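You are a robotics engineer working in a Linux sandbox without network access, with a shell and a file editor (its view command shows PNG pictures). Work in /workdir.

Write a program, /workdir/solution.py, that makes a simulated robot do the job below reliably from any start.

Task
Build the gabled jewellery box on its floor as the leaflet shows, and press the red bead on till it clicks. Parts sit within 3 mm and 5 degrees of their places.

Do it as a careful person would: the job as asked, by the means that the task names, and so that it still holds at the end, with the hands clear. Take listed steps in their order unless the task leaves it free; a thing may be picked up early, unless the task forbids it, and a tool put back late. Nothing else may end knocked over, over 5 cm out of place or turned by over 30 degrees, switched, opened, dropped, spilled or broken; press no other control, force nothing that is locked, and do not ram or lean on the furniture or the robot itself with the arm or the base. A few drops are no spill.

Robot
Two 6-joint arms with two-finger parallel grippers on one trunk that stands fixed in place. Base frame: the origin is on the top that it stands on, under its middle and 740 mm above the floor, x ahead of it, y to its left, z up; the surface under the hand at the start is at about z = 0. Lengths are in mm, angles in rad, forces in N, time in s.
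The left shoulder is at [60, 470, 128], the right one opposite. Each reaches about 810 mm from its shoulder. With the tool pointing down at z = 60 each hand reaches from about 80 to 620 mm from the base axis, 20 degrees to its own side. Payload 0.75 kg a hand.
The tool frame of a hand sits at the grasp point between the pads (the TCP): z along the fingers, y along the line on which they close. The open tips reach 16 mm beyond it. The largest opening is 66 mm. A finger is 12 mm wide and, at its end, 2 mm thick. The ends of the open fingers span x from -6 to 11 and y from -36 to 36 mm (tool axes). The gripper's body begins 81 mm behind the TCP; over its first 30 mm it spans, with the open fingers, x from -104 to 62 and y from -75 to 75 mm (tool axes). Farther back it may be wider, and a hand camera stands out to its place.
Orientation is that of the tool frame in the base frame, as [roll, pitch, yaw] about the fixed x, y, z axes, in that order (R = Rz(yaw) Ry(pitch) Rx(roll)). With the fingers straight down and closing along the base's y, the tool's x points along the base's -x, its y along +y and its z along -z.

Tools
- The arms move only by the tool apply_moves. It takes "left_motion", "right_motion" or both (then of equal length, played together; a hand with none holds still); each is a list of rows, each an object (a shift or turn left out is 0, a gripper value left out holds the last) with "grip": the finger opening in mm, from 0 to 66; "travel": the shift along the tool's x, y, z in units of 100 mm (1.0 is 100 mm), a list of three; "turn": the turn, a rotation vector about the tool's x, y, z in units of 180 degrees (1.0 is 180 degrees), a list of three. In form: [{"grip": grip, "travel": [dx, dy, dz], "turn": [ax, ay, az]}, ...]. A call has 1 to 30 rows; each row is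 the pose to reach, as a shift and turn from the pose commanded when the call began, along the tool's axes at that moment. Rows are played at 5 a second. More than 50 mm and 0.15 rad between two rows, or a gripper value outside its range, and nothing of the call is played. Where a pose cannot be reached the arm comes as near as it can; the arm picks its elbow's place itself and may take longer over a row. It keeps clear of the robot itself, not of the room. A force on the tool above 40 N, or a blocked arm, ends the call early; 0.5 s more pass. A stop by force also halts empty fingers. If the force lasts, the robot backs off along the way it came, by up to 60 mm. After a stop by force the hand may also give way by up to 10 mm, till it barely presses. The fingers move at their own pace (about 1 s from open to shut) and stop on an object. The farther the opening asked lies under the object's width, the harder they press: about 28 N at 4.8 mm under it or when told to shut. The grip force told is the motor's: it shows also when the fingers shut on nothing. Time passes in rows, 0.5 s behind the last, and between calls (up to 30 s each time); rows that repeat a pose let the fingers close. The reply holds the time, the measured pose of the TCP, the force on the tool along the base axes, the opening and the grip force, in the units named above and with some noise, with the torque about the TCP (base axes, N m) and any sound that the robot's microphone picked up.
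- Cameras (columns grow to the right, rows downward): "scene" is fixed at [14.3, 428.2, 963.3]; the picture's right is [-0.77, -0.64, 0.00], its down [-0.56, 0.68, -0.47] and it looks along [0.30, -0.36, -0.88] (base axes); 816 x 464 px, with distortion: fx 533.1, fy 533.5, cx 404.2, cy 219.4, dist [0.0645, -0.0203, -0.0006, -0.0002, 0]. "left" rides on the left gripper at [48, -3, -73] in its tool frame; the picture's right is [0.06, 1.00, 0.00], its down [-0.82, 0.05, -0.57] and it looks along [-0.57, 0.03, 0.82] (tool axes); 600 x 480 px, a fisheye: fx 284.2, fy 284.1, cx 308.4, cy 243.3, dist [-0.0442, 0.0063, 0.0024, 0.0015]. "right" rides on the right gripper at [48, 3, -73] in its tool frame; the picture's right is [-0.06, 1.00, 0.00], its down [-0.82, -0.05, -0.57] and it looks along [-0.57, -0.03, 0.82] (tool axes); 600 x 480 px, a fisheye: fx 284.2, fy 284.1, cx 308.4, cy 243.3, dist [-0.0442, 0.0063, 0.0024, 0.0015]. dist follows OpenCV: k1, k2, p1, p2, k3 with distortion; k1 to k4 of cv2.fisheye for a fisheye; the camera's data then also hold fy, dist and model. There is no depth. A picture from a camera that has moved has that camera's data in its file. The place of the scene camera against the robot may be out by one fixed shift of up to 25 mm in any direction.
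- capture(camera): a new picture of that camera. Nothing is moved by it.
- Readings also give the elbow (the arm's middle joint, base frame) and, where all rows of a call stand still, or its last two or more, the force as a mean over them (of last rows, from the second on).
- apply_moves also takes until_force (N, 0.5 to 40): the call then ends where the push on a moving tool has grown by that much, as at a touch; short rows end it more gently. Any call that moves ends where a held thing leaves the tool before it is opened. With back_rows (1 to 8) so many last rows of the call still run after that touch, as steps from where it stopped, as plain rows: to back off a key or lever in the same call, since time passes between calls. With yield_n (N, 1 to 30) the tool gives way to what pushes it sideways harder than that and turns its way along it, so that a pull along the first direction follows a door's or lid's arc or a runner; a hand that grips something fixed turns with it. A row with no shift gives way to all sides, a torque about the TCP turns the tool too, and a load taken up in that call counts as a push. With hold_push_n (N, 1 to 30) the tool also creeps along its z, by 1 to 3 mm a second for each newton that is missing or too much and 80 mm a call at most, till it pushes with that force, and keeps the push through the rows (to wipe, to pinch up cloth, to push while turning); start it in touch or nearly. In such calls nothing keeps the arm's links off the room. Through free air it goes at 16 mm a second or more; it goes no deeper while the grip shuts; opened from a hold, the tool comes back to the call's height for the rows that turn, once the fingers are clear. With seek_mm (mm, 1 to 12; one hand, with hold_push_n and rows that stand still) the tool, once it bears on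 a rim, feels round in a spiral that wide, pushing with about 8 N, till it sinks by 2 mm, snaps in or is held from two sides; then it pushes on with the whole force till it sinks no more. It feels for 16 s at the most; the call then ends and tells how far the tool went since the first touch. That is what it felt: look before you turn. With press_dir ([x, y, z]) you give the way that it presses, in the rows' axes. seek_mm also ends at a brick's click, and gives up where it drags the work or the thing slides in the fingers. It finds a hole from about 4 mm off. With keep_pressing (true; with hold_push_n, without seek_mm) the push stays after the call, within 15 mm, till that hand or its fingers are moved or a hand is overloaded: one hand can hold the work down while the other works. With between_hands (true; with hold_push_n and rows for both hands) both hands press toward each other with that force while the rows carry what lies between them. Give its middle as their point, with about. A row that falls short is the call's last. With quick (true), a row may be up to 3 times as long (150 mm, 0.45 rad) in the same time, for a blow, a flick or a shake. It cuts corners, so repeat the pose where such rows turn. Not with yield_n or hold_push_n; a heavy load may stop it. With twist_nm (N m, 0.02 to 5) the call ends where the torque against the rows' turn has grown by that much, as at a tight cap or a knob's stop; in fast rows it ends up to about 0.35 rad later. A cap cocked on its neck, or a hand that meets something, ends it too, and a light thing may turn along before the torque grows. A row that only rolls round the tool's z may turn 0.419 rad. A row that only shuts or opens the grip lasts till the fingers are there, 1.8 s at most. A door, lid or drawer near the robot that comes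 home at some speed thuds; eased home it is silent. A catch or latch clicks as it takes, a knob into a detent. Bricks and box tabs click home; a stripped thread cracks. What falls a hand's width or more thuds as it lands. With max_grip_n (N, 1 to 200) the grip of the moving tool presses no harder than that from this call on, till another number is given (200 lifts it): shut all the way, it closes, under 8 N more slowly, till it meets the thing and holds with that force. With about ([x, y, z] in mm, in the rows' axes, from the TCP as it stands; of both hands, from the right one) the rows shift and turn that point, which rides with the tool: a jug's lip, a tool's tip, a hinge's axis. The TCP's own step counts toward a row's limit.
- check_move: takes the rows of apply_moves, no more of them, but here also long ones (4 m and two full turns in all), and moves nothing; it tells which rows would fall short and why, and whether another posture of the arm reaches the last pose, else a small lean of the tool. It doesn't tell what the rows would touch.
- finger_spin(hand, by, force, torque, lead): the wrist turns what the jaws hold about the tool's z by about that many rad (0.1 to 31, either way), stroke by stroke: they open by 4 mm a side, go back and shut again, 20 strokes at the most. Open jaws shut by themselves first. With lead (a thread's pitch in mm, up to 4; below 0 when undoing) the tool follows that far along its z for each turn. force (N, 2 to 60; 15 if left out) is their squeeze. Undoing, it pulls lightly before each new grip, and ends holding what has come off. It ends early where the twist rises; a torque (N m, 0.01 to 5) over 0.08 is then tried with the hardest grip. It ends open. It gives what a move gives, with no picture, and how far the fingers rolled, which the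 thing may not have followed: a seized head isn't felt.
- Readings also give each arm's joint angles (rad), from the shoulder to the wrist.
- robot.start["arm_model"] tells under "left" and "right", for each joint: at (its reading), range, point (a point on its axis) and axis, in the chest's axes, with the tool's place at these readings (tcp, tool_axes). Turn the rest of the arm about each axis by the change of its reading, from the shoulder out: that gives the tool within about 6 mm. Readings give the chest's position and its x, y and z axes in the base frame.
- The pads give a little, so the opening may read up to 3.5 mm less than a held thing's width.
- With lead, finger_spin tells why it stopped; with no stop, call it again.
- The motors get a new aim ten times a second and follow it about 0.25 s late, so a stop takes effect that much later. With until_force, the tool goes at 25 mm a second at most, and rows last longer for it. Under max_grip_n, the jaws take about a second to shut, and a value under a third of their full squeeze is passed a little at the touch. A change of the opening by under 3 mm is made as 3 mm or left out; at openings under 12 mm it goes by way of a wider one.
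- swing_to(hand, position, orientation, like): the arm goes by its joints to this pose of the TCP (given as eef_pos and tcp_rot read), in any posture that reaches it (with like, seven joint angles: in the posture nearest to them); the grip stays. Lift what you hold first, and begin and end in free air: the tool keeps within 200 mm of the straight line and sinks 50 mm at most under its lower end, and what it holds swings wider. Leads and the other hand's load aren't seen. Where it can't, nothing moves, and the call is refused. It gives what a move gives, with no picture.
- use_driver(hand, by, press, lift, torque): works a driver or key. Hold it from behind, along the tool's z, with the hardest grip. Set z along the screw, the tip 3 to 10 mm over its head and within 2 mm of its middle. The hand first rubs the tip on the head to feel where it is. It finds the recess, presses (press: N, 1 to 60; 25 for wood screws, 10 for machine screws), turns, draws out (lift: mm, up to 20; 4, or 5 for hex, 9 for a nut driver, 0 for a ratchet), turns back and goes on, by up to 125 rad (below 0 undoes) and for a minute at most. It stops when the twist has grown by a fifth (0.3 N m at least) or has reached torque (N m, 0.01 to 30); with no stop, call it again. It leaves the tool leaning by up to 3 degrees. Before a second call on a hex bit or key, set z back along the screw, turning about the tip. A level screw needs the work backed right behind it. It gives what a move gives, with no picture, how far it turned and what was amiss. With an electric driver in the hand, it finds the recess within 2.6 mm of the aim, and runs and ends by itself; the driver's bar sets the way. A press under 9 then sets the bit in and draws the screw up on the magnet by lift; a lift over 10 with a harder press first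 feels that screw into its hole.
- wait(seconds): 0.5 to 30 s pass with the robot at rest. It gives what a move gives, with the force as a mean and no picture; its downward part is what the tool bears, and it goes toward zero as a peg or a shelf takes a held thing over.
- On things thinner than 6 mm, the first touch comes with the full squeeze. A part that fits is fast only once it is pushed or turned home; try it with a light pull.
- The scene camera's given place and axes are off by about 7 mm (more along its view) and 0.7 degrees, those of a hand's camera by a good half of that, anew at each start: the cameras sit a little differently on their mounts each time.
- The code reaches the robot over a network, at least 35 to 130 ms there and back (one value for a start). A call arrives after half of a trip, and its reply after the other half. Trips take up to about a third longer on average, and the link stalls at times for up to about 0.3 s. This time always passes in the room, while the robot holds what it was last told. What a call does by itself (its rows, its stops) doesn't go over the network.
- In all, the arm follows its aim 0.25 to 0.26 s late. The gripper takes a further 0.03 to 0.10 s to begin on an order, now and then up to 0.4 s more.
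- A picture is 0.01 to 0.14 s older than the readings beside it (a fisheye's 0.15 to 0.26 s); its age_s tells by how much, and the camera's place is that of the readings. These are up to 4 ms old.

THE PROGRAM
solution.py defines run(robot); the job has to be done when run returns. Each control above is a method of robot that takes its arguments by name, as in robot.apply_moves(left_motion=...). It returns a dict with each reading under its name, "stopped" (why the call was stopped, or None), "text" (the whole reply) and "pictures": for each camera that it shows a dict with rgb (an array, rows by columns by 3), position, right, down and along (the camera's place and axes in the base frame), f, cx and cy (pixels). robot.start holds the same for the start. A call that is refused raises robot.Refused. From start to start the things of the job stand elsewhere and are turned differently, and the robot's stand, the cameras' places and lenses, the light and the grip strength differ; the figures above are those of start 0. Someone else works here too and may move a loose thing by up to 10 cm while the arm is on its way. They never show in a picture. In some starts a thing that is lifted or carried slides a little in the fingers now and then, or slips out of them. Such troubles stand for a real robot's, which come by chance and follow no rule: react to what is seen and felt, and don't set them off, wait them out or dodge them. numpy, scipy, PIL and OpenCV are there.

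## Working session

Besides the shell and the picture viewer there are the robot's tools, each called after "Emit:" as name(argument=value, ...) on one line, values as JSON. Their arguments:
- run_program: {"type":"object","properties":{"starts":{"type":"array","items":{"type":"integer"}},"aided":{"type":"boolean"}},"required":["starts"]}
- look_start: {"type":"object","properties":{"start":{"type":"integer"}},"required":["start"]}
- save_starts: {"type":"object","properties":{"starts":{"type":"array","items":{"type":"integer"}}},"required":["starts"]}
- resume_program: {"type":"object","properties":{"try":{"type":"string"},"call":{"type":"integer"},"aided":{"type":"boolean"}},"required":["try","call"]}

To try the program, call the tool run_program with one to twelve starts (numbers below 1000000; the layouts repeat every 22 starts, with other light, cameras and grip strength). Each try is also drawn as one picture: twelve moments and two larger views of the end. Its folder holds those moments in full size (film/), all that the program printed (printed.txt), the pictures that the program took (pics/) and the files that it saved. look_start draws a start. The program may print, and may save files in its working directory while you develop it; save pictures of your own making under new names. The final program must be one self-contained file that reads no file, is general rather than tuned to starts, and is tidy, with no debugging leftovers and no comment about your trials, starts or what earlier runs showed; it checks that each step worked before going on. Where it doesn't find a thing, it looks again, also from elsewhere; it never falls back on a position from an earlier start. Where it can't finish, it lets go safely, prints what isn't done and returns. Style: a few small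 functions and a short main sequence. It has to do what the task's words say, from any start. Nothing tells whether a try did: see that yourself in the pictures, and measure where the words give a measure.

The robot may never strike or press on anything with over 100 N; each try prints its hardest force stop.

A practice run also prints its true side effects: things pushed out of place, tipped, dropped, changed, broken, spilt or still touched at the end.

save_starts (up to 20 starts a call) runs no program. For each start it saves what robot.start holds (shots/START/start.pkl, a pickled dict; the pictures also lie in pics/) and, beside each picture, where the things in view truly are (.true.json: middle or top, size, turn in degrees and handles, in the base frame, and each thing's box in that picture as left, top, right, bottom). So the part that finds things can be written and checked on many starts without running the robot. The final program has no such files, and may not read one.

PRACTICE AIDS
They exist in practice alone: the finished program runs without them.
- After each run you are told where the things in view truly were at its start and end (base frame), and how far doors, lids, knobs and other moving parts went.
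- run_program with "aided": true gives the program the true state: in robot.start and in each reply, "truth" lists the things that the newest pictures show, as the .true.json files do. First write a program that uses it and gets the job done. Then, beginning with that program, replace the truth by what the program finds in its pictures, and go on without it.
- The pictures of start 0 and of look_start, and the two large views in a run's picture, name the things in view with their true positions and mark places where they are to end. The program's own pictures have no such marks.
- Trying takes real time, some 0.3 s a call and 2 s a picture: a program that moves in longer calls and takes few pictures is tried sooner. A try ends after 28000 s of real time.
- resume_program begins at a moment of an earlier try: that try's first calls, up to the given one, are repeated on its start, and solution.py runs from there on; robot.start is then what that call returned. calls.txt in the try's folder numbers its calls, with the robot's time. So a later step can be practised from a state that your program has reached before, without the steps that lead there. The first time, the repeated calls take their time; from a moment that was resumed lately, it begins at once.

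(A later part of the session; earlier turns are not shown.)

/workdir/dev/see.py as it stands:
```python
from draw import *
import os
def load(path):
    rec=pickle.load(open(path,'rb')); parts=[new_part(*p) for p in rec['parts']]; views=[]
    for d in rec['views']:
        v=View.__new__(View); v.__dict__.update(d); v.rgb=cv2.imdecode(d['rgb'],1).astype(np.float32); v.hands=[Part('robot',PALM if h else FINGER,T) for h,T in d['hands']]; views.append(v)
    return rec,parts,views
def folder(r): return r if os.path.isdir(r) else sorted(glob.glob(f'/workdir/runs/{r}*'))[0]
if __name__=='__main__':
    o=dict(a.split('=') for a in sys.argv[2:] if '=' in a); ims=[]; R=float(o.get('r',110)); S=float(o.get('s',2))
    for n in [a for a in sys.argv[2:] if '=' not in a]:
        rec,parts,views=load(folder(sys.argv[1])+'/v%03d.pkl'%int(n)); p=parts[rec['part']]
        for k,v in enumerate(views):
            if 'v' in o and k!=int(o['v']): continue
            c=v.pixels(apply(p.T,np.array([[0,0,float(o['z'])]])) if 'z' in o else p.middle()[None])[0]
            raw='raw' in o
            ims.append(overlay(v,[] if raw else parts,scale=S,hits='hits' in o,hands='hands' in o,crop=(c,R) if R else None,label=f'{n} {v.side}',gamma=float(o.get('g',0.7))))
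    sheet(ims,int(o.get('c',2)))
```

```bash
cd /workdir && cat src/60_work.py src/90_main.py
```

```text
# ---------------------------------------------------------------- the workshop

PARK = ((250, 480, 270), 0, 0)
SURVEY = [((280, 260, 270), -60, -15), ((280, 300, 200), 40, 0), ((310, 130, 200), -90, 15), ((230, 60, 210), -10, 25),
          ((370, 340, 190), -150, 5), ((370, 100, 190), -75, 45), ((210, 280, 190), 15, 35)]
COUNTS = {'frame': 1, 'insert': 1, 'panel': 2, 'long wall': 2, 'short wall': 2, 'gable': 2, 'beam': 1, 'post': 4, 'bead': 1}
HELD_STILL = (1, 0.7, 1, 0.01, 0.02, 0.01)
HELD = (2, 0.7, 2, 0.02, 0.08, 0.02)
LOOSELY_HELD = (4, 1, 4, 0.03, 0.15, 0.03)
IN_AIR = (3, 3, 3, 0.04, 0.04, 0.04)
AT_REST = (4, 4, 1.5, 0.03, 0.03, 0.08)
TRIALS = (0, 0, 0.7, -0.7, 0, 1.3, -1.3, 0.7, -0.7, 0, 2, -2)
SURE, EMPTY = 0.4, 1.5


class Lost(Trouble):
    """A part is not where it was thought to be."""

    def __init__(self, part, what='is not where it was'):
        super().__init__(f'the {part.kind} {what}')
        self.part = part


class Workshop:
    """The two arms and what is known of the parts."""

    def __init__(self, robot):
        self.arms = [Arm(robot, 'left'), Arm(robot, 'right')]
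        self.parts = standing_parts()
        self.fixed, self.unsure, self.strays = self.parts[:2], set(), set()

    def holder(self):
        return next((arm for arm in self.arms if arm.load), None)

    def other(self, arm):
        return self.arms[arm is self.arms[0]]

    def without(self, part):
        return [each for each in self.parts if each is not part]

    # ------------------------------------------------------------ getting about

    def posture(self, arm, place, azimuth, tilt):
        """Joint angles for a pose that is given for the left arm in the robot's base frame."""
        T = pose(pointing(azimuth * arm.sign, tilt), np.multiply(place, (1, arm.sign, 1)))
        return solve_chain(inv(arm.shoulder) @ T)

    def room(self, arm):
        return Room(arm, self.without(arm.load), self.other(arm), [self.other(arm).q])

    def bulk(self, arm):
        return carried_points(arm.gap, arm.load, arm.grasp)

    def route(self, arm, q):
        return self.room(arm).route(q, self.bulk(arm))

    def travel(self, arm, q):
        route = self.route(arm, q)
        if route is None:
            raise Trouble(f'no clear way for the {arm.side} arm')
        for q in route:
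            arm.swing(q)
        if arm.load:
            arm.load.T = arm.tool() @ inv(arm.grasp)

    def park(self, arm):
        q = self.posture(arm, *PARK)
        if np.abs(q - arm.q).max() > 0.1:
            self.travel(arm, q)

    # ------------------------------------------------------------ looking

    def look(self, *arms):
        reply = arms[0].rest()
        for arm in self.arms:
            arm.read(reply)
            if arm.load:
                arm.load.T = arm.tool() @ inv(arm.grasp)
        return [arm.look(self.other(arm)) for arm in arms]

    def calibrate(self):
        """Lets each arm look at the kit from all sides, and learn from it where its hand truly is."""
        views = []
        for arm in self.arms[::-1]:
            arm.swing(self.posture(arm, *PARK))
        for arm in self.arms:
            for stop in SURVEY:
                arm.swing(self.posture(arm, *stop))
                view, = self.look(arm)
                view.spread = np.repeat((60, 0.1) if len(arm.sightings) < 4 else (5, 0.02), 3)
                locate_camera(view, self.parts, 40 if len(arm.sightings) < 2 else 4)
                if view.match > SURE:
                    arm.learn(view)
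                    view.expected, view.spread = view.T, np.repeat((0.3, 0.001), 3)
                    views.append(view)
            arm.swing(self.posture(arm, *PARK))
            if len(arm.sightings) < 4:
                raise Trouble(f'the {arm.side} camera does not find the kit')
        return views

    def survey(self):
        """Views of the whole table from both hands, from somewhat other places each time."""
        views = []
        for arm in self.arms:
            self.park(self.other(arm))
            arm.grip(66)
            for place, azimuth, tilt in SURVEY:
                q = self.posture(arm, place + RANDOM.uniform(-25, 25, 3) + 30 * Z, azimuth + RANDOM.uniform(-15, 15), tilt)
                if arm.strain(q) < np.inf and self.room(arm).clearance_at(q, hand_points(66)) > 25 and self.route(arm, q):
                    self.travel(arm, q)
                    views += self.look(arm)
            self.park(arm)
        fit(views, self.parts, reaches=(5, 3), trusted=self.fixed)
        return views

    def missing(self):
        return [kind for kind, count in COUNTS.items() for _ in range(count - sum(p.kind == kind for p in self.parts))]

    def find_missing(self, views):
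        """Forgets the loose parts that the views do not show in their places, and searches for all that are missing."""
        for part in [part for part in self.parts if part not in self.fixed]:
            trial = new_part(part.kind, part.T)
            seen = best_views(views, part, self.without(part), 3)
            if fit(seen, self.without(part) + [trial], {trial: (own_frame(part), AT_REST)}, (5, 3))[0] < 0.6 * SURE:
                self.parts.remove(part)
        evidence = Evidence(views, self.parts)
        for kind in self.missing():
            part, quality = search(kind, evidence, TABLE)
            if quality > SURE:
                self.parts.append(part)
                self.unsure.add(part)
                if kind not in STEADY or part.T[2, 2] < 0.9:
                    self.strays.add(part)
                evidence.add(part)

    def face(self, arm, room, target, points, parts, others):
        """Brings an arm's camera to a good viewpoint."""
        for q in viewpoints(arm, room, target, points, parts, others):
            if self.route(arm, q):
                return self.travel(arm, q)
        raise Trouble('no place to look from')

    def views_of(self, part):
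        """Close views of a part from three sides."""
        arm, views = min(self.arms, key=lambda arm: norm(arm.root()[:3, 3] - part.middle())), []
        self.park(self.other(arm))
        arm.grip(66)
        for _ in range(3):
            self.face(arm, self.room(arm), part.middle(), thinned(part.points(), 10), self.parts, [v.T[:3, 3] for v in views])
            views += self.look(arm)
        fit(views, self.parts, reaches=(5, 3), trusted=self.fixed)
        return views

    def inspect(self, part):
        """Finds a loose part anew from near by."""
        evidence = Evidence(self.views_of(part), self.without(part))
        found, quality = search(part.kind, evidence, NEARBY + part.middle() * [1, 1, 0])
        if quality < SURE:
            raise Lost(part)
        if norm(found.middle() - part.middle()) < 12:
            self.unsure.discard(part)
        part.T = found.T

    def locate(self, part, views, frame, spread, props={}):
        """Fits a part that lies near where it was thought to be, with its props; searches wider if that fails."""
        expected, fits = part.T, [(0.6 * SURE, {each: each.T for each in [part, *props]})]
        for wide in (False, True):
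            if wide:
                part.T = Evidence(views, self.without(part)).climb(part.shape, frame, expected, 3 * np.array(spread))
            free = {part: (part.T @ inv(expected) @ frame, spread)}
            for each, (seat, play) in props.items():
                each.T, free[each] = seat, (seat, play)
            quality = fit(views, self.parts, free, (12, 8, 5, 3)[wide:], self.fixed)[0]
            fits.append((quality - 0.4 * SURE * wide, {each: each.T for each in free}))
            if quality > SURE:
                break
        quality, poses = max(fits, key=lambda tried: tried[0])
        for each, T in poses.items():
            each.T = T
        if poses is fits[0][1]:
            raise Lost(part)
        return quality

    def measure(self, arm, step=None, spread=HELD):
        """Finds, with both cameras, how the part lies in the fingers and where the step's supports stand."""
        views = self.look(arm, self.other(arm))
        self.locate(arm.load, views, arm.tool() @ pose(p=PAD), spread, step.props() if step else {})
        arm.grasp = inv(arm.load.T) @ arm.tool()
        return views

    def watch(self, arm, part, T, lowest, supports):
        """Brings the other arm's camera to where it sees the part go in at pose T."""
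        watcher, there = self.other(arm), new_part(part.kind, T)
        hands = hand_parts(T @ arm.grasp, arm.gap)
        points = np.vstack([thinned(each.points(), 12) for each in [there, *supports]])
        target = there.middle() - 0.25 * np.ptp(there.points()[:, 2]) * Z
        room = Room(watcher, self.parts, arm, arm.joints(between(arm.tool(), lowest @ arm.grasp, [0, 0.5, 1])))
        eye = (T @ arm.grasp @ arm.mount)[:3, 3]
        self.face(watcher, room, target, points, self.without(part) + [there] + hands, [eye])

    def examine(self, arm, step):
        """Finds anew how a part lies in the fingers, with the other hand's camera brought near."""
        part, watcher = arm.load, self.other(arm)
        self.park(watcher)
        watcher.grip(66)
        if not step.is_over(part, 4, 0):
            places = meeting_places(self.room(arm), part, arm.grasp, 40)[0]
            self.travel(arm, arm.joints(places[0] @ arm.grasp))
        self.face(watcher, self.room(watcher), part.middle(), thinned(part.points(), 10), self.parts + arm.hand(), [arm.camera()[:3, 3]])
        views = self.measure(arm, spread=LOOSELY_HELD)
        part.T = likeliest_twin(part, Evidence(views, self.without(part)).gain).T
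        arm.grasp = inv(part.T) @ arm.tool()
        self.unsure.discard(part)

    # ------------------------------------------------------------ handling

    def reach_for(self, plan):
        """Brings the open fingers to a part, after a look whether that still lies where it did; gives the way back."""
        arm, part, grasp = plan.arm, plan.part, plan.grasp
        planned = part.T
        way = -(planned @ grasp.start)[:3, 2] if self.holder() else way_out(planned @ grasp.start)
        arm.grip(grasp.opening)
        self.travel(arm, arm.joints(shifted(planned @ grasp.start, LIFT * way)))
        self.locate(part, self.look(arm), own_frame(part), IN_AIR if self.holder() else AT_REST)
        if np.greater(gap_between(planned, part.T), 8).any():
            raise Trouble(f'the {part.kind} has moved')
        T = part.T @ grasp.start
        arm.slide(shifted(T, 14 * way))
        arm.slide(T, -3 * Z * (plan.purpose == 'drag' or headroom(T, grasp.opening) < 2))
        if gap_between(arm.tool(), T)[0] > 6:
            arm.back_off(LIFT * way)
            raise Lost(part)
        return way

    def take(self, plan, step):
        """Takes a part from where it lies, or out of the other hand."""
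        arm, part, grasp, giver = plan.arm, plan.part, plan.grasp, self.holder()
        self.park(arm if giver else self.other(arm))
        if giver:
            self.travel(giver, giver.joints(plan.meeting @ giver.grasp))
        way, askew = self.reach_for(plan), grasp.opening == SCOOP
        arm.grip(0)
        if not max(grasp.width - 4.5, EMPTY) < arm.gap < grasp.width + 2 + 12 * askew:
            arm.grip(grasp.opening)
            arm.back_off(LIFT * way)
            raise Lost(part)
        x = untwist(inv(part.T @ grasp.start @ pose(p=PAD)) @ arm.tool() @ pose(p=PAD)) * [1, 0, 1, 0, 1, 0]
        arm.load, arm.grasp = part, grasp.held @ pose(p=PAD) @ twist(x) @ pose(p=-PAD)
        arm.opening, arm.setbacks = grasp.width + SLACK, 0
        if giver:
            giver.load = None
            giver.grip(giver.opening)
            giver.back_off(-LIFT * giver.tool()[:3, 2])
        elif not step.has_entered(part):
            arm.back_off((LIFT + 30 * askew) * Z)

    def drag(self, plan):
        """Slides a lying plate under two fingertips."""
        arm, part = plan.arm, plan.part
        self.park(self.other(arm))
        self.reach_for(plan)
        self.unsure.add(part)
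        start, part.T = part.T, plan.goal
        arm.slide(plan.goal @ plan.grasp.held, 3 * unit((plan.goal @ plan.grasp.held - start @ plan.grasp.held)[:3, 3]) - 4 * Z)
        arm.slide(arm.tool())
        arm.back_off(LIFT * Z)

    def release(self, arm):
        part, arm.load = arm.load, None
        part.T = arm.tool() @ inv(arm.grasp)
        self.unsure.add(part)
        arm.grip(arm.opening)
        arm.back_off(LIFT * way_out(arm.tool()))

    def put_down(self, plan):
        arm, part = plan.arm, plan.part
        self.park(self.other(arm))
        self.travel(arm, arm.joints(shifted(plan.goal @ arm.grasp, LIFT * Z)))
        with contextlib.suppress(Lost):
            self.measure(arm)
        arm.slide(shifted(plan.goal @ arm.grasp, 12 * Z))
        arm.slide(shifted(plan.goal @ arm.grasp, -1 * Z))
        self.release(arm)
        with contextlib.suppress(Lost):
            self.locate(part, self.look(arm), own_frame(part), AT_REST)
            self.unsure.discard(part)

    def put_aside(self, arm):
        """Puts the held part down where there is room, or else on what lies under it."""
        room = self.room(arm)
        plan = direct_plan([holding(room)], resting_places(arm.load, room), purpose='put down')
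        if plan:
            return self.put_down(plan)
        points = apply(arm.tool(), self.bulk(arm))
        arm.back_off(min((surface(self.without(arm.load), points)[0] - points[:, 2]).max() + 2, 0) * Z)
        self.release(arm)

    # ------------------------------------------------------------ putting in

    def line_up(self, arm, step, entry, aside):
        """Brings the held part to just over its way in."""
        for k in range(10):
            goal = shifted(entry() @ pose(p=aside * X), 3.5 * Z - 0.3 * arm.outward())
            if np.abs(step.misses(arm.load, goal)[:, :2]).max() > 3.5:
                goal = shifted(goal, 7 * Z)
            misses = step.misses(arm.load, goal)
            miss, slack = misses.mean(0), step.slack * (1 + k / 8)
            straight = gap_between(arm.load.T, goal)[1] < 1 + k / 8 and np.ptp(misses, axis=0).max() < 2 * slack
            if straight and np.abs(misses[:, :2]).max() < slack and abs(miss[2]) < 2.5:
                return
            share = 0.7 if norm(miss) < 3 else 1
            arm.come_down(arm.aim_along(share * miss) if straight else arm.aim_for(between(arm.load.T, goal, share) @ arm.grasp))
            self.measure(arm, step, HELD_STILL)

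    def enter(self, arm, step, entry, aside):
        """Tries once to get the held part started in its place; comes up again if it does not go."""
        self.line_up(arm, step, entry, aside)
        free = arm.aim
        arm.sink((step.misses(arm.load, entry())[:, 2].mean() - 5) * Z)
        for k in range(4):
            self.measure(arm, step)
            misses = step.misses(arm.load, entry())
            if misses[:, 2].min() > 2.2:
                return True
            if step.stir and k < 3:
                arm.stir(misses.mean(0) * [1, 1, 0] - 0.7 * arm.outward() - 0.5 * Z, step.stir)
            elif k == 0 and misses[:, 2].min() > 0.8:
                arm.sink(-3 * Z)
            else:
                break
        arm.come_down(free)
        self.measure(arm, step)
        return False

    def put_in(self, plan, step):
        arm, part = plan.arm, plan.part

        def entry():
            return shifted(step.offset() @ plan.goal, step.depth * Z)

        self.park(self.other(arm))
        entered, arm.clicked = step.has_entered(part), False
        if not entered:
            self.travel(arm, arm.joints(shifted(entry(), HOVER * Z) @ arm.grasp))
        self.watch(arm, part, part.T if entered else shifted(entry(), 4 * Z), plan.goal, step.props())
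        self.measure(arm, step)
        if not entered:
            arm.come_down(arm.aim_for(shifted(entry(), 14 * Z) @ arm.grasp))
            self.measure(arm, step, HELD_STILL)
        goal = step.place(part)
        if not entered and not any(self.enter(arm, step, entry, aside) for aside in TRIALS):
            raise Trouble(f'the {step.kind} does not go in')
        (self.press if step.kind == 'bead' else self.lower)(arm, step, goal)
        self.release(arm)
        if step.kind == 'bead' and arm.clicked:
            return self.tick_off(step, part)
        with contextlib.suppress(Lost):
            self.check(step, part, self.look(arm, self.other(arm)))

    def press(self, arm, step, goal):
        """Bears straight down on the held part, harder and harder, till it clicks."""
        for force in (6, 10, 14, 18, 22, 25, 28, 30, 32):
            arm.bear(force)
            if arm.clicked and force > 12:
                break
        arm.bear(8)
        arm.bear(2)
        with contextlib.suppress(Lost):
            self.measure(arm, step)

    def lower(self, arm, step, goal):
        """Lets a part that has entered down to its seat in stages, and eases it on where it sticks."""
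        stuck, stride = 0, 8
        while stuck < 3:
            miss, free = step.misses(arm.load, goal).mean(0), arm.aim
            if miss[2] > -1.3:
                break
            way = np.r_[0.7 * miss[:2], max(miss[2] - 1.5, -stride)]
            arm.sink(way)
            with contextlib.suppress(Lost):
                self.measure(arm, step)
            left = step.misses(arm.load, goal).mean(0)
            stride = 16
            if left[2] - miss[2] < -0.35 * way[2] and left[2] < -1.3:
                stuck, stride = stuck + 1, 6
                if way[2] < -8:
                    arm.play([(free + arm.aim) / 2])
                arm.stir(left * [1, 1, 0], 4)
                with contextlib.suppress(Lost):
                    self.measure(arm, step)

    def check(self, step, part, views):
        """Takes a step as done if the views show its part seated, but a bead that has not clicked only after more tries."""
        goal = step.place(part)
        part.T = shifted(goal, max(part.T[2, 3] - goal[2, 3] - 3, 0) * Z)
        self.locate(part, views, own_frame(part), (2, 2, 3, 0.03, 0.03, 0.05), step.props())
        distance, degrees = gap_between(part.T, step.place(part))
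        if max(distance / 2.4, degrees / 4) > 1 + step.misfits / 20 or (step.kind == 'bead' and step.misfits < 4):
            step.misfits += 1
            return
        if step.kind in PLAY:
            part.T = goal
            fit(views, self.parts, {part: (goal, np.array(PLAY[step.kind]) * [2, 2, 1, 1, 1, 1])}, (5, 3), self.fixed)
        self.tick_off(step, part)

    def tick_off(self, step, part):
        step.part, step.seat = part, part.T
        self.fixed.append(part)
        self.unsure.discard(part)

    # ------------------------------------------------------------ what to do next

    def plan(self, step, parts):
        """The plainest and easiest plan for one of a step's parts, or for the one that is held."""
        arms = sorted(self.arms, key=lambda arm: arm is not self.holder())
        planner = plans_from_hand if self.holder() else plans_from_rest
        for plans in zip(*[planner([Room(arm, self.without(part)) for arm in arms], part, step) for part in parts]):
            if any(plans):
                return min(filter(None, plans), key=lambda plan: plan.cost)
        raise Lost(parts[0], 'is out of reach')

    def carry_out(self, plan, step):
        if plan.purpose == 'drag':
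            return self.drag(plan)
        if not plan.arm.load:
            self.take(plan, step)
        if plan.purpose == 'hold' or (plan.part in self.strays and step.kind in TWINS):
            self.unsure.add(plan.part)
            self.strays.discard(plan.part)
        elif plan.purpose == 'seat':
            self.put_in(plan, step)
        else:
            self.put_down(plan)

    def make_sure(self, part, step):
        """Has a close look at a part whose pose is in doubt."""
        if self.holder():
            self.examine(self.holder(), step)
        elif step.is_over(part, 6, 5):
            self.check(step, part, self.views_of(part))
            self.unsure.discard(part)
        else:
            self.inspect(part)

    def work_on(self, step):
        """Does the next thing that a step needs. A part that lies within the box comes before its like."""
        arm = self.holder()
        parts = [arm.load] if arm else [part for part in self.parts if part.kind == step.kind and part not in self.fixed]
        parts = [part for part in parts if (np.abs(part.points()[:, :2]) < (60, 100)).all(1).any()] or parts
        doubtful = [part for part in parts if part in self.unsure]
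        if arm and arm.setbacks > 5:
            self.put_aside(arm)
        elif doubtful:
            self.make_sure(doubtful[0], step)
        elif not arm and step.kind in self.missing() and (step.searches < 3 or not parts):
            step.searches += 1
            self.find_missing(self.survey())
        else:
            self.carry_out(self.plan(step, parts), step)

    def recover(self, trouble, step):
        """Notes what a trouble has put in doubt, and gets the hands clear."""
        arm = self.holder()
        if arm:
            arm.grip(0)
            arm.load.T, arm.setbacks = arm.tool() @ inv(arm.grasp), arm.setbacks + 1
            self.unsure.add(arm.load)
            if arm.gap < EMPTY:
                self.dropped(arm, step)
        elif isinstance(trouble, Lost) and trouble.part in self.unsure:
            self.parts.remove(trouble.part)
        elif isinstance(trouble, Lost):
            self.unsure.add(trouble.part)
        for arm in self.arms:
            inside = arm.load and step.has_entered(arm.load)
            if not inside and self.room(arm).clearance_at(arm.q, self.bulk(arm)) < 15:
                with contextlib.suppress(Trouble):
                    arm.back_off(HOVER * (Z if arm.load else way_out(arm.tool())))

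    def dropped(self, arm, step):
        """A part that has left the fingers is looked for in its place if it was over that, else everywhere."""
        part, arm.load = arm.load, None
        if step.is_over(part, 6, 5):
            part.T = step.place(part)
        else:
            self.parts.remove(part)

    def clear_away(self):
        """Lets go of what is still held, and takes both hands away from the box."""
        with contextlib.suppress(Trouble):
            if self.holder():
                self.put_aside(self.holder())
        for arm in self.arms * 2:
            with contextlib.suppress(Trouble):
                self.park(arm)


# ---------------------------------------------------------------- the job

EFFORTS = 45


def build(shop, steps):
    """Works on the first step that is not done, till all are or one has had all its efforts."""
    while undone := [step for step in steps if step.part not in shop.fixed]:
        step = undone[0]
        step.efforts += 1
        if step.efforts > EFFORTS:
            raise Trouble(f'the {step.kind} could not be put in')
        try:
            shop.work_on(step)
        except Trouble as trouble:
            print(f'{step.kind}: {trouble}')
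            shop.recover(trouble, step)


def run(robot):
    shop, steps = Workshop(robot), instructions()
    try:
        shop.find_missing(shop.calibrate())
        build(shop, steps)
    except Trouble as trouble:
        print(f'Giving up: {trouble}')
    shop.clear_away()
    undone = [step.kind for step in steps if step.part not in shop.fixed]
    print(f'Not done: {", ".join(undone)}.' if undone else 'The box is built and its bead is pressed on.')
```

```bash
cd /workdir && cat dev/hook.py dev/x_drop.py dev/t17.py dev/lg build.sh
```

```text
# ================================================================ development hooks
import pickle, time, os, sys, traceback
np.set_printoptions(precision=2, suppress=True, linewidth=220)
DEV = dict(n=0, t=0, k=0, log=[]); TRUTH = []
LOG = open('log.txt', 'w')
def say(*a):
    print('%4d %5.0f' % (DEV['n'], DEV['t']), *a, file=LOG, flush=True)
def fmt(x, d=1): return '[' + ' '.join('%.*f' % (d, v) for v in x) + ']'
def dpose(A, B):
    """B against A in world axes"""
    return fmt(B[:3, 3] - A[:3, 3]) + fmt(np.degrees(Rotation.from_matrix(B[:3, :3] @ A[:3, :3].T).as_rotvec()))
class Spy:
    def __init__(s, robot): s._r = robot; s.start = robot.start; s.Refused = robot.Refused
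    def __getattr__(s, name):
        f = getattr(s._r, name)
        def call(**kw):
            try: r = f(**kw)
            except Exception as e:
                say('REFUSED', name, e); raise
            DEV['n'] += 1; DEV['t'] = r.get('t', DEV['t'])
            extra = [l for l in r['text'].split('\n') if not any(l.startswith(p) for p in ('t:', 'left_', 'right_', 'chest'))]
            if name != 'capture' and (r['stopped'] or any(w in l for l in extra for w in ('reach', 'sound', 'heard', 'click', 'thud', 'left the', 'short', 'touch', 'slid', 'push'))): say('   >>', name, r['stopped'], ' | '.join(extra)[:400])
            if r.get('truth'): DEV['truth'] = r['truth']; TRUTH.append((DEV['n'], r['truth']))
            return r
        return call
def wrap(cls, name, after=None, before=None):
    f = getattr(cls, name)
    def g(*a, **k):
        b = before(*a, **k) if before else None
        r = f(*a, **k)
        if after: after(r, b, *a, **k)
        return r
    setattr(cls, name, g)
def keep(tag, views, parts):
    DEV['k'] += 1
    rec = dict(tag=tag, n=DEV['n'], parts=[(p.kind, p.T) for p in parts], views=[dict(rgb=cv2.imencode('.png', v.rgb.astype(np.uint8))[1], focus=v.focus, centre=v.centre, lens=v.lens, T=v.T, expected=v.expected, spread=v.spread, size=v.size, side=v.arm.side, q=v.q,
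          hands=[(h.shape is PALM, h.T) for h in v.hands], edges={k: v.edges[k] for k in ('found', 'good', 'owner') if k in v.edges} if hasattr(v, 'edges') else {}) for v in views])
    return rec
_locate = Workshop.locate
def locate(self, part, views, frame, spread, supports={}):
    T0 = part.T; before = [(p.kind, p.T) for p in self.parts]; q = -1
    try:
        q = _locate(self, part, views, frame, spread, supports); return q
    finally:
        rec = keep('locate', views, self.parts); rec.update(part=self.parts.index(part), before=before, frame=frame, spread=spread, supports=[self.parts.index(p) for p in supports], props=list(supports.values()), fixed=[self.parts.index(p) for p in self.fixed])
        pickle.dump(rec, open('v%03d.pkl' % DEV['k'], 'wb'))
        step = DEV.get('step'); G = step.goals[gap_between(part.T, step.goals)[1].argmin()] if step else part.T
        near = step and step.kind == part.kind and norm((G - part.T)[:2, 3]) < 40
        say('  v%03d %s q%.2f' % (DEV['k'], part.kind, q), 'd%.1f/%.1f' % gap_between(T0, part.T), ('OFF ' + fmt(-step.misses(part, step.offset() @ G).mean(0) - step.depth * Z) + dpose(G, part.T).split(']')[1] + ']') if near else '', ' '.join('%.2f/%.1f' % (v.match, gap_between(v.expected, v.T)[0]) for v in views))
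Workshop.locate = locate
def _slid(r, b, arm, T, *a, **k): say('    slide', arm.side[0], 'miss', dpose(T, arm.tool()), 'F', fmt(arm.force, 0), 'gap %.1f' % arm.gap)
def _shifted(r, b, arm, way, *a, **k): say('    shift', arm.side[0], fmt(way), 'miss', dpose(shifted(b, way), arm.tool()), 'F', fmt(arm.force, 0))
wrap(Arm, 'follow', lambda r, b, arm, P, *a: _slid(r, b, arm, P[-1])); wrap(Arm, 'stir', lambda r, b, arm, d, rad: say('    stir', fmt(d), 'F', fmt(arm.force, 0))); wrap(Arm, 'sink', lambda r, b, arm, d: say('    sink', fmt(d), 'F', fmt(arm.force, 0)))
wrap(Arm, 'grip', lambda r, b, arm, o: say('    grip', arm.side[0], o, 'gap %.1f' % arm.gap, 'moved', dpose(b, arm.tool())), lambda arm, o: arm.tool())
def _describe(T):
    z = T[:3, 2]; return 'az%.0f t%.0f' % (np.degrees(np.arctan2(z[1], z[0])), np.degrees(np.arccos(min(1, -z[2]))))
def _plan(self, p, step):
    g = p.grasp
    say('PLAN', p.purpose, p.part.kind, p.arm.side, 'from', 'hand' if p.arm.load else 'OTHER' if self.holder() else fmt(p.part.middle(), 0) + ' ' + _describe(p.part.T @ g.start), 'pad', fmt(apply(g.held, PAD[None])[0], 0), 'SCOOP %.0f' % gap_between(g.start, g.held)[1] if g.opening == SCOOP else '',
        '' if p.goal is None else '-> ' + fmt(new_part(p.part.kind, p.goal).middle(), 0) + ' ' + _describe(p.goal @ g.held), 'cost %.2f' % p.cost, 'cpu %.0f' % time.process_time())
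wrap(Workshop, 'carry_out', None, _plan)
wrap(Workshop, 'examine', lambda r, b, self, arm, step: say('EXAMINED pad', fmt(apply(arm.grasp, PAD[None])[0], 0), 'change %.1f/%.1f' % gap_between(b @ pose(p=PAD), arm.grasp @ pose(p=PAD))), lambda self, arm, step: arm.grasp)
wrap(Workshop, 'watch', lambda r, b, self, arm, *a: say('  watch', fmt(self.other(arm).camera()[:3, 3], 0), _describe(self.other(arm).tool())))
def _found(r, b, self, views):
    pickle.dump(dict(keep('survey', views, self.parts), truth=TRUTH[-14:], fixed=[self.parts.index(p) for p in self.fixed], before=[(p.kind, p.T) for p in b]), open('survey%03d.pkl' % DEV['k'], 'wb'))
    say('found', DEV['k'], ' '.join('%s%s%s' % (p.kind, fmt(p.middle(), 0), fmt(p.T[2, :3])) for p in self.parts if p not in b), 'missing', self.missing(), 'cpu %.0f' % time.process_time())
wrap(Arm, 'bear', lambda r, b, arm, f: say('    bear', f, 'F', fmt(arm.force, 0), 'moved', dpose(b, arm.tool()), 'gap %.1f' % arm.gap, arm.clicked), lambda arm, f: arm.tool())
_search = search
def search(kind, evidence, spots):
    part, q = _search(kind, evidence, spots)
    if len(evidence.views) < 5:
        pickle.dump(dict(keep('inspect', evidence.views, evidence.parts + [part]), part=len(evidence.parts), truth=TRUTH[-3:]), open('v%03d.pkl' % DEV['k'], 'wb'))
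        say('  v%03d INSPECT' % DEV['k'], kind, 'q%.2f' % q, fmt(part.middle()), 'up', fmt(part.T[2, :3], 2), 'gain', fmt([evidence.gain(new_part(kind, part.T @ T)) for T in [pose(), *TWINS.get(kind, ())]], 0), 'cpu %.0f' % time.process_time())
    return part, q
wrap(Workshop, 'find_missing', _found, lambda self, views: list(self.parts))
def _stop(t):
    if STOP and not 'left the tool' in str(t): raise RuntimeError(t)
wrap(Workshop, 'recover', None, lambda self, t, step: (say('TROUBLE', repr(t)[:100], ' <- '.join(f.name for f in traceback.extract_tb(t.__traceback__)[::-1] if f.name not in ('g', 'build', 'work_on')), fmt(self.arms[0].tool()[:3, 3], 0), fmt(self.arms[1].tool()[:3, 3], 0)), _stop(t)))
MOVES = []
wrap(Arm, 'moved', lambda r, b, arm, reply, aim: MOVES.append((arm.side, aim, arm.q, arm.force, reply[arm.side + '_ft_torque'], arm.heading)))
def snapshot(shop, steps, k, name=None):
    ix = lambda p: None if p not in shop.parts else shop.parts.index(p)
    pickle.dump(dict(n=DEV['n'], k=k, parts=[(p.kind, p.T) for p in shop.parts], fixed=[ix(p) for p in shop.fixed], steps=[ix(s.part) for s in steps], seats=[s.seat for s in steps], unsure=[ix(p) for p in shop.unsure if p in shop.parts],
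                     arms=[{a: ix(v) if a == 'load' else v for a, v in arm.__dict__.items() if a != 'robot'} for arm in shop.arms]), open(name or 'state%02d.pkl' % k, 'wb'))
    if not name: say('STEP', k, steps[k].kind if k < len(steps) else 'end')
def restore(robot, path):
    s = pickle.load(open(path, 'rb')); shop = Workshop.__new__(Workshop); shop.arms = []
    shop.parts = [new_part(*p) for p in s['parts']]; shop.fixed = [shop.parts[i] for i in s['fixed']]; shop.strays = set()
    shop.unsure = {shop.parts[i] for i in s['unsure']} if 'unsure' in s else {p for p in shop.parts if p not in shop.fixed and p.kind in ('insert', 'panel', 'beam', 'bead')}
    for d in s['arms']:
        arm = Arm.__new__(Arm); arm.__dict__.update(dict(clicked=False, pushing=False, opening=66, setbacks=0, bias=0), **d); arm.robot = robot; arm.mirror = np.array([-arm.sign, 1, 1, -arm.sign, 1, -arm.sign]); shop.arms.append(arm)
        arm.load = None if arm.load is None else shop.parts[arm.load]
    steps = instructions()
    for step, i in zip(steps, s['steps']): step.part = None if i is None else shop.parts[i]
    for k, step in enumerate(steps): step.seat = s['seats'][k] if 'seats' in s else step.part and step.part.T
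    DEV['n'] = s['n']
    return shop, steps
class Enough(Exception): pass
def _work(self, step):
    k = DEV['steps'].index(step)
    if k >= LAST: snapshot(self, DEV['steps'], k); raise Enough
    if DEV.get('step') is not step: snapshot(self, DEV['steps'], k); DEV['step'] = step
    elif step.efforts > 3: snapshot(self, DEV['steps'], k, 'act%04d.pkl' % DEV['n'])
    if step.efforts > MOST: raise Enough
wrap(Workshop, 'work_on', None, _work)
wrap(Workshop, 'calibrate', lambda views, b, self: say('calibrated', ['%.2f' % v.match for v in views], 'cpu %.0f' % time.process_time()))
_build, _run = build, run
def build(shop, steps):
    DEV['steps'] = steps; _build(shop, steps); snapshot(shop, steps, len(steps))
def failed(e): say(' <- '.join('%s:%d' % (f.name, f.lineno) for f in traceback.extract_tb(e.__traceback__)[::-1]), repr(e)); print('FAILED', DEV['n'], repr(e))
def run(robot):
    robot = Spy(robot)
    try:
        if RESUME: build(*restore(robot, RESUME))
        else: _run(robot)
        print('calls', DEV['n'], DEV['t'])
    except Exception as e: failed(e)

# ---- practice: let parts fall on their way, then recover them up to the hover
class Ready(Exception): pass
def drop_on_way(shop, plan, step, rng):
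    arm = plan.arm; home = DEV['home']; hover = shifted(plan.goal, (step.depth + HOVER) * Z)
    qs = np.linspace(arm.joints(home @ arm.grasp), arm.joints(hover @ arm.grasp), 21)
    for _ in range(30):
        q = qs[rng.integers(3, 17)]; q = arm.joints(shifted(arm.tool(q), rng.uniform((-25, -25, 10), (25, 25, 50))))
        if arm.strain(q) < np.inf and shop.room(arm).clearance_at(q, shop.bulk(arm)) > 15 and shop.route(arm, q): break
    shop.travel(arm, q); say('DROP at', fmt(arm.load.middle(), 0)); arm.grip(40); raise Trouble('left the tool (practice)')
def run(robot):
    robot = Spy(robot); rng = np.random.default_rng(SEED + int(abs(robot.start['right_eef_pos'][0]) * 10))
    try:
        if RESUME: shop, steps = restore(robot, RESUME)
        else: shop, steps = Workshop(robot), instructions(); shop.find_missing(shop.calibrate())
        DEV['steps'] = steps
        for k, drops in DROPS:
            step = steps[k]; step.supports = (); state = dict(left=drops); step.efforts = step.searches = 0; DEV['home'] = None
            keep_parts = [p for p in shop.parts if p.kind == step.kind and p not in shop.fixed]
            def carry_out(plan, step):
                if DEV['home'] is None: DEV['home'] = shifted(plan.part.T, 60 * Z); DEV['place'] = plan.part.T; DEV['others'] = [p for p in keep_parts if p is not plan.part]; shop.fixed += DEV['others']
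                Workshop.carry_out(shop, plan, step)
            def put_in(plan, step):
                shop.park(shop.other(plan.arm))
                if state['left'] < drops: say('RECOVERED', step.kind, 'efforts', step.efforts); print('ok', step.kind, step.efforts, end='; ')
                if state['left'] == 0: raise Ready
                state['left'] -= 1; step.efforts = step.searches = 0; drop_on_way(shop, plan, step, rng)
            shop.put_in, shop.carry_out = put_in, carry_out
            try: _build(shop, [step])
            except Ready: pass
            except (Enough, Trouble) as e: say('GAVE UP', step.kind); print('gave up', step.kind, end='; ')
            if shop.holder():
                arm = shop.holder(); part = arm.load
                try: shop.travel(arm, shop.posture(arm, (-60, 720, 160), 100, 0))
                except Trouble as t: say(t)
                arm.grip(40); arm.load = None; shop.parts.remove(part); shop.park(arm)
            if DEV['home'] is not None:
                for p in DEV['others']: shop.fixed.remove(p)
            COUNTS[step.kind] = sum(p.kind == step.kind for p in shop.parts)
    except Exception as e: failed(e)
"""offline search on saved surveys: t17.py run:n:kind ..."""
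from see import *
NAMES={'post':'post','long wall':'long wall','short wall':'short wall','gable':'gable','panel':'panel','beam':'beam','bead':'bead','insert':'insert','frame':'frame'}
def true_parts(rec,kind,ox):
    out={}
    for n,tr in rec['truth']:
        for t in (tr['things'] if isinstance(tr,dict) else tr):
            if t['name'].endswith(kind): c=np.array(t['centre'])-[ox,-70,0]; out[tuple(c.round())]=(c,t)
    return list(out.values())
def case(a):
    run,n,kind=a.split(':'); kind=kind.replace('_',' '); rec,parts,views=load(folder(run)+'/survey%03d.pkl'%int(n)); s=int(run.split('start')[1])%22
    ox=max(x['centre'][0]-95 for x in truth(s) if 'post' in x['name']) if s<20 else 339
    known=[new_part(*p) for p in rec['before']]
    tp=[(c,t) for c,t in true_parts(rec,kind,ox) if all(norm(p.middle()-c)>8 for p in known if p.kind==kind) and c[2]>0]
    return rec,known,views,kind,tp
if __name__=='__main__':
  for a in sys.argv[1:]:
    rec,known,views,kind,tp=case(a); t0=time.time(); ev=Evidence(views,known); t1=time.time()
    p,q=search(kind,ev,TABLE)
    print(a,'true',[(c.round(),round(t['tilt'])) for c,t in tp],'found',p.middle().round(),p.T[2,:3],'q%.2f g%.0f pl%.2f'%(q,ev.gain(p),plausibility(p,known)),'%.0f+%.0fs'%(t1-t0,time.time()-t1),flush=True)
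#!/bin/bash
# lg RUN [from-step [to-step]]: compact log
f=$(ls -d /workdir/runs/${1%/} /workdir/runs/${1%/}* 2>/dev/null | head -1)/log.txt
awk -v a=${2:-0} -v b=${3:-99} '/ STEP /{k=$4} k>=a && k<=b' $f | grep -v -E "${SKIP:-grip|watch|slide}" | sed -E 's/^ *([0-9]+) +[0-9]+ +/\1 /; s/ (long |short )?[a-z]+ q/ q/; s/OFF //' | cut -c1-${W:-150}
#!/bin/bash
cd /workdir
cat src/*.py > lib.py
cat lib.py "$@" > solution.py
python3 -c "import ast;ast.parse(open('solution.py').read())"
```

```bash
cd /workdir && ls runs | tail -5; grep -n -E ">> |TROUBLE" runs/037_start4/log.txt | cut -c1-260 | head -40
```

```text
034_start13
035_start13
036_start13
037_start13
037_start4
13:  57   111 TROUBLE Trouble('left the tool (practice)') drop_on_way <- put_in <- carry_out <- carry_out [-139 553 274] [31 -65 216]
62: 589   951 TROUBLE Trouble('left the tool (practice)') drop_on_way <- put_in <- carry_out <- carry_out [-139 553 274] [59 -227 130]
90: 682  1095    >> apply_moves None left joints allow a turn about the tool's z of: [2.793, -3.316] | heard: thud
102: 693  1110 TROUBLE Trouble('left the tool (practice)') drop_on_way <- put_in <- carry_out <- carry_out [-139 552 271] [33 -85 166]
153: 975  1527    >> apply_moves None right joints allow a turn about the tool's z of: [3.316, -2.793] | heard: thud, thud
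165: 988  1544 TROUBLE Trouble('left the tool (practice)') drop_on_way <- put_in <- carry_out <- carry_out [80 295 158] [-139 -411 272]
172:1046  1636 TROUBLE Lost('the post is not where it was') inspect <- make_sure [-139 552 275] [-68 -545 53]
178:1106  1732 TROUBLE Lost('the post is out of reach') plan [202 345 72] [-139 -411 275]
181:1118  1752 TROUBLE Lost('the post is out of reach') plan [202 343 74] [-139 -411 275]
183:1128  1771    >> swing_to stopped (left hand): the force on the tool passed its limit at 106 N (the readings are from after the stop); the commanded pose is now the measured one stops so far: 1, the hardest at 106 N | stopped (left hand): the force on the 
184:1128  1771 TROUBLE Trouble('stopped (left hand): the force on the tool passed its limit at 106 N (the readings are from moved <- swing <- travel <- face <- views_of <- inspect <- make_sure [53 625 570] [-139 -411 275]
186:1130  1774    >> swing_to stopped (left hand): the force on the tool passed its limit at 56 N (the readings are from after the stop); the commanded pose is now the measured one stops so far: 2, the hardest at 106 N | stopped (left hand): the force on the t
187:1130  1774 TROUBLE Trouble('stopped (left hand): the force on the tool passed its limit at 56 N (the readings are from  moved <- swing <- travel <- face <- views_of <- inspect <- make_sure [58 621 567] [-139 -411 275]
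189:1132  1776    >> swing_to stopped (left hand): the force on the tool passed its limit at 55 N (the readings are from after the stop); the commanded pose is now the measured one stops so far: 3, the hardest at 106 N | stopped (left hand): the force on the t
190:1132  1776 TROUBLE Trouble('stopped (left hand): the force on the tool passed its limit at 55 N (the readings are from  moved <- swing <- travel <- face <- views_of <- inspect <- make_sure [63 622 567] [-139 -411 275]
192:1134  1779    >> swing_to stopped (left hand): the force on the tool passed its limit at 50 N (the readings are from after the stop); the commanded pose is now the measured one stops so far: 4, the hardest at 106 N | stopped (left hand): the force on the t
193:1134  1779 TROUBLE Trouble('stopped (left hand): the force on the tool passed its limit at 50 N (the readings are from  moved <- swing <- travel <- face <- views_of <- inspect <- make_sure [66 617 565] [-139 -411 275]
195:1136  1781    >> swing_to stopped (left hand): the force on the tool passed its limit at 52 N (the readings are from after the stop); the commanded pose is now the measured one stops so far: 5, the hardest at 106 N | stopped (left hand): the force on the t
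196:1136  1781 TROUBLE Trouble('stopped (left hand): the force on the tool passed its limit at 52 N (the readings are from  moved <- swing <- travel <- face <- views_of <- inspect <- make_sure [72 611 564] [-139 -411 275]
207:1147  1796    >> apply_moves None right joints allow a turn about the tool's z of: [1.745, -4.189] | heard: thud | stops so far: 5, the hardest at 106 N
209:1147  1796 TROUBLE Trouble('left the tool (practice)') drop_on_way <- put_in <- carry_out <- carry_out [-140 552 270] [-7 -182 236]
216:1203  1875 TROUBLE Lost('the short wall is out of reach') plan [-139 552 274] [26 -102 104]
219:1215  1896 TROUBLE Lost('the short wall is out of reach') plan [-139 553 274] [25 -100 104]
222:1227  1919 TROUBLE Lost('the short wall is out of reach') plan [-139 553 274] [26 -101 104]
225:1239  1940 TROUBLE Lost('the short wall is out of reach') plan [-139 553 274] [26 -101 104]
228:1251  1962 TROUBLE Lost('the short wall is out of reach') plan [-139 553 274] [26 -100 104]
```

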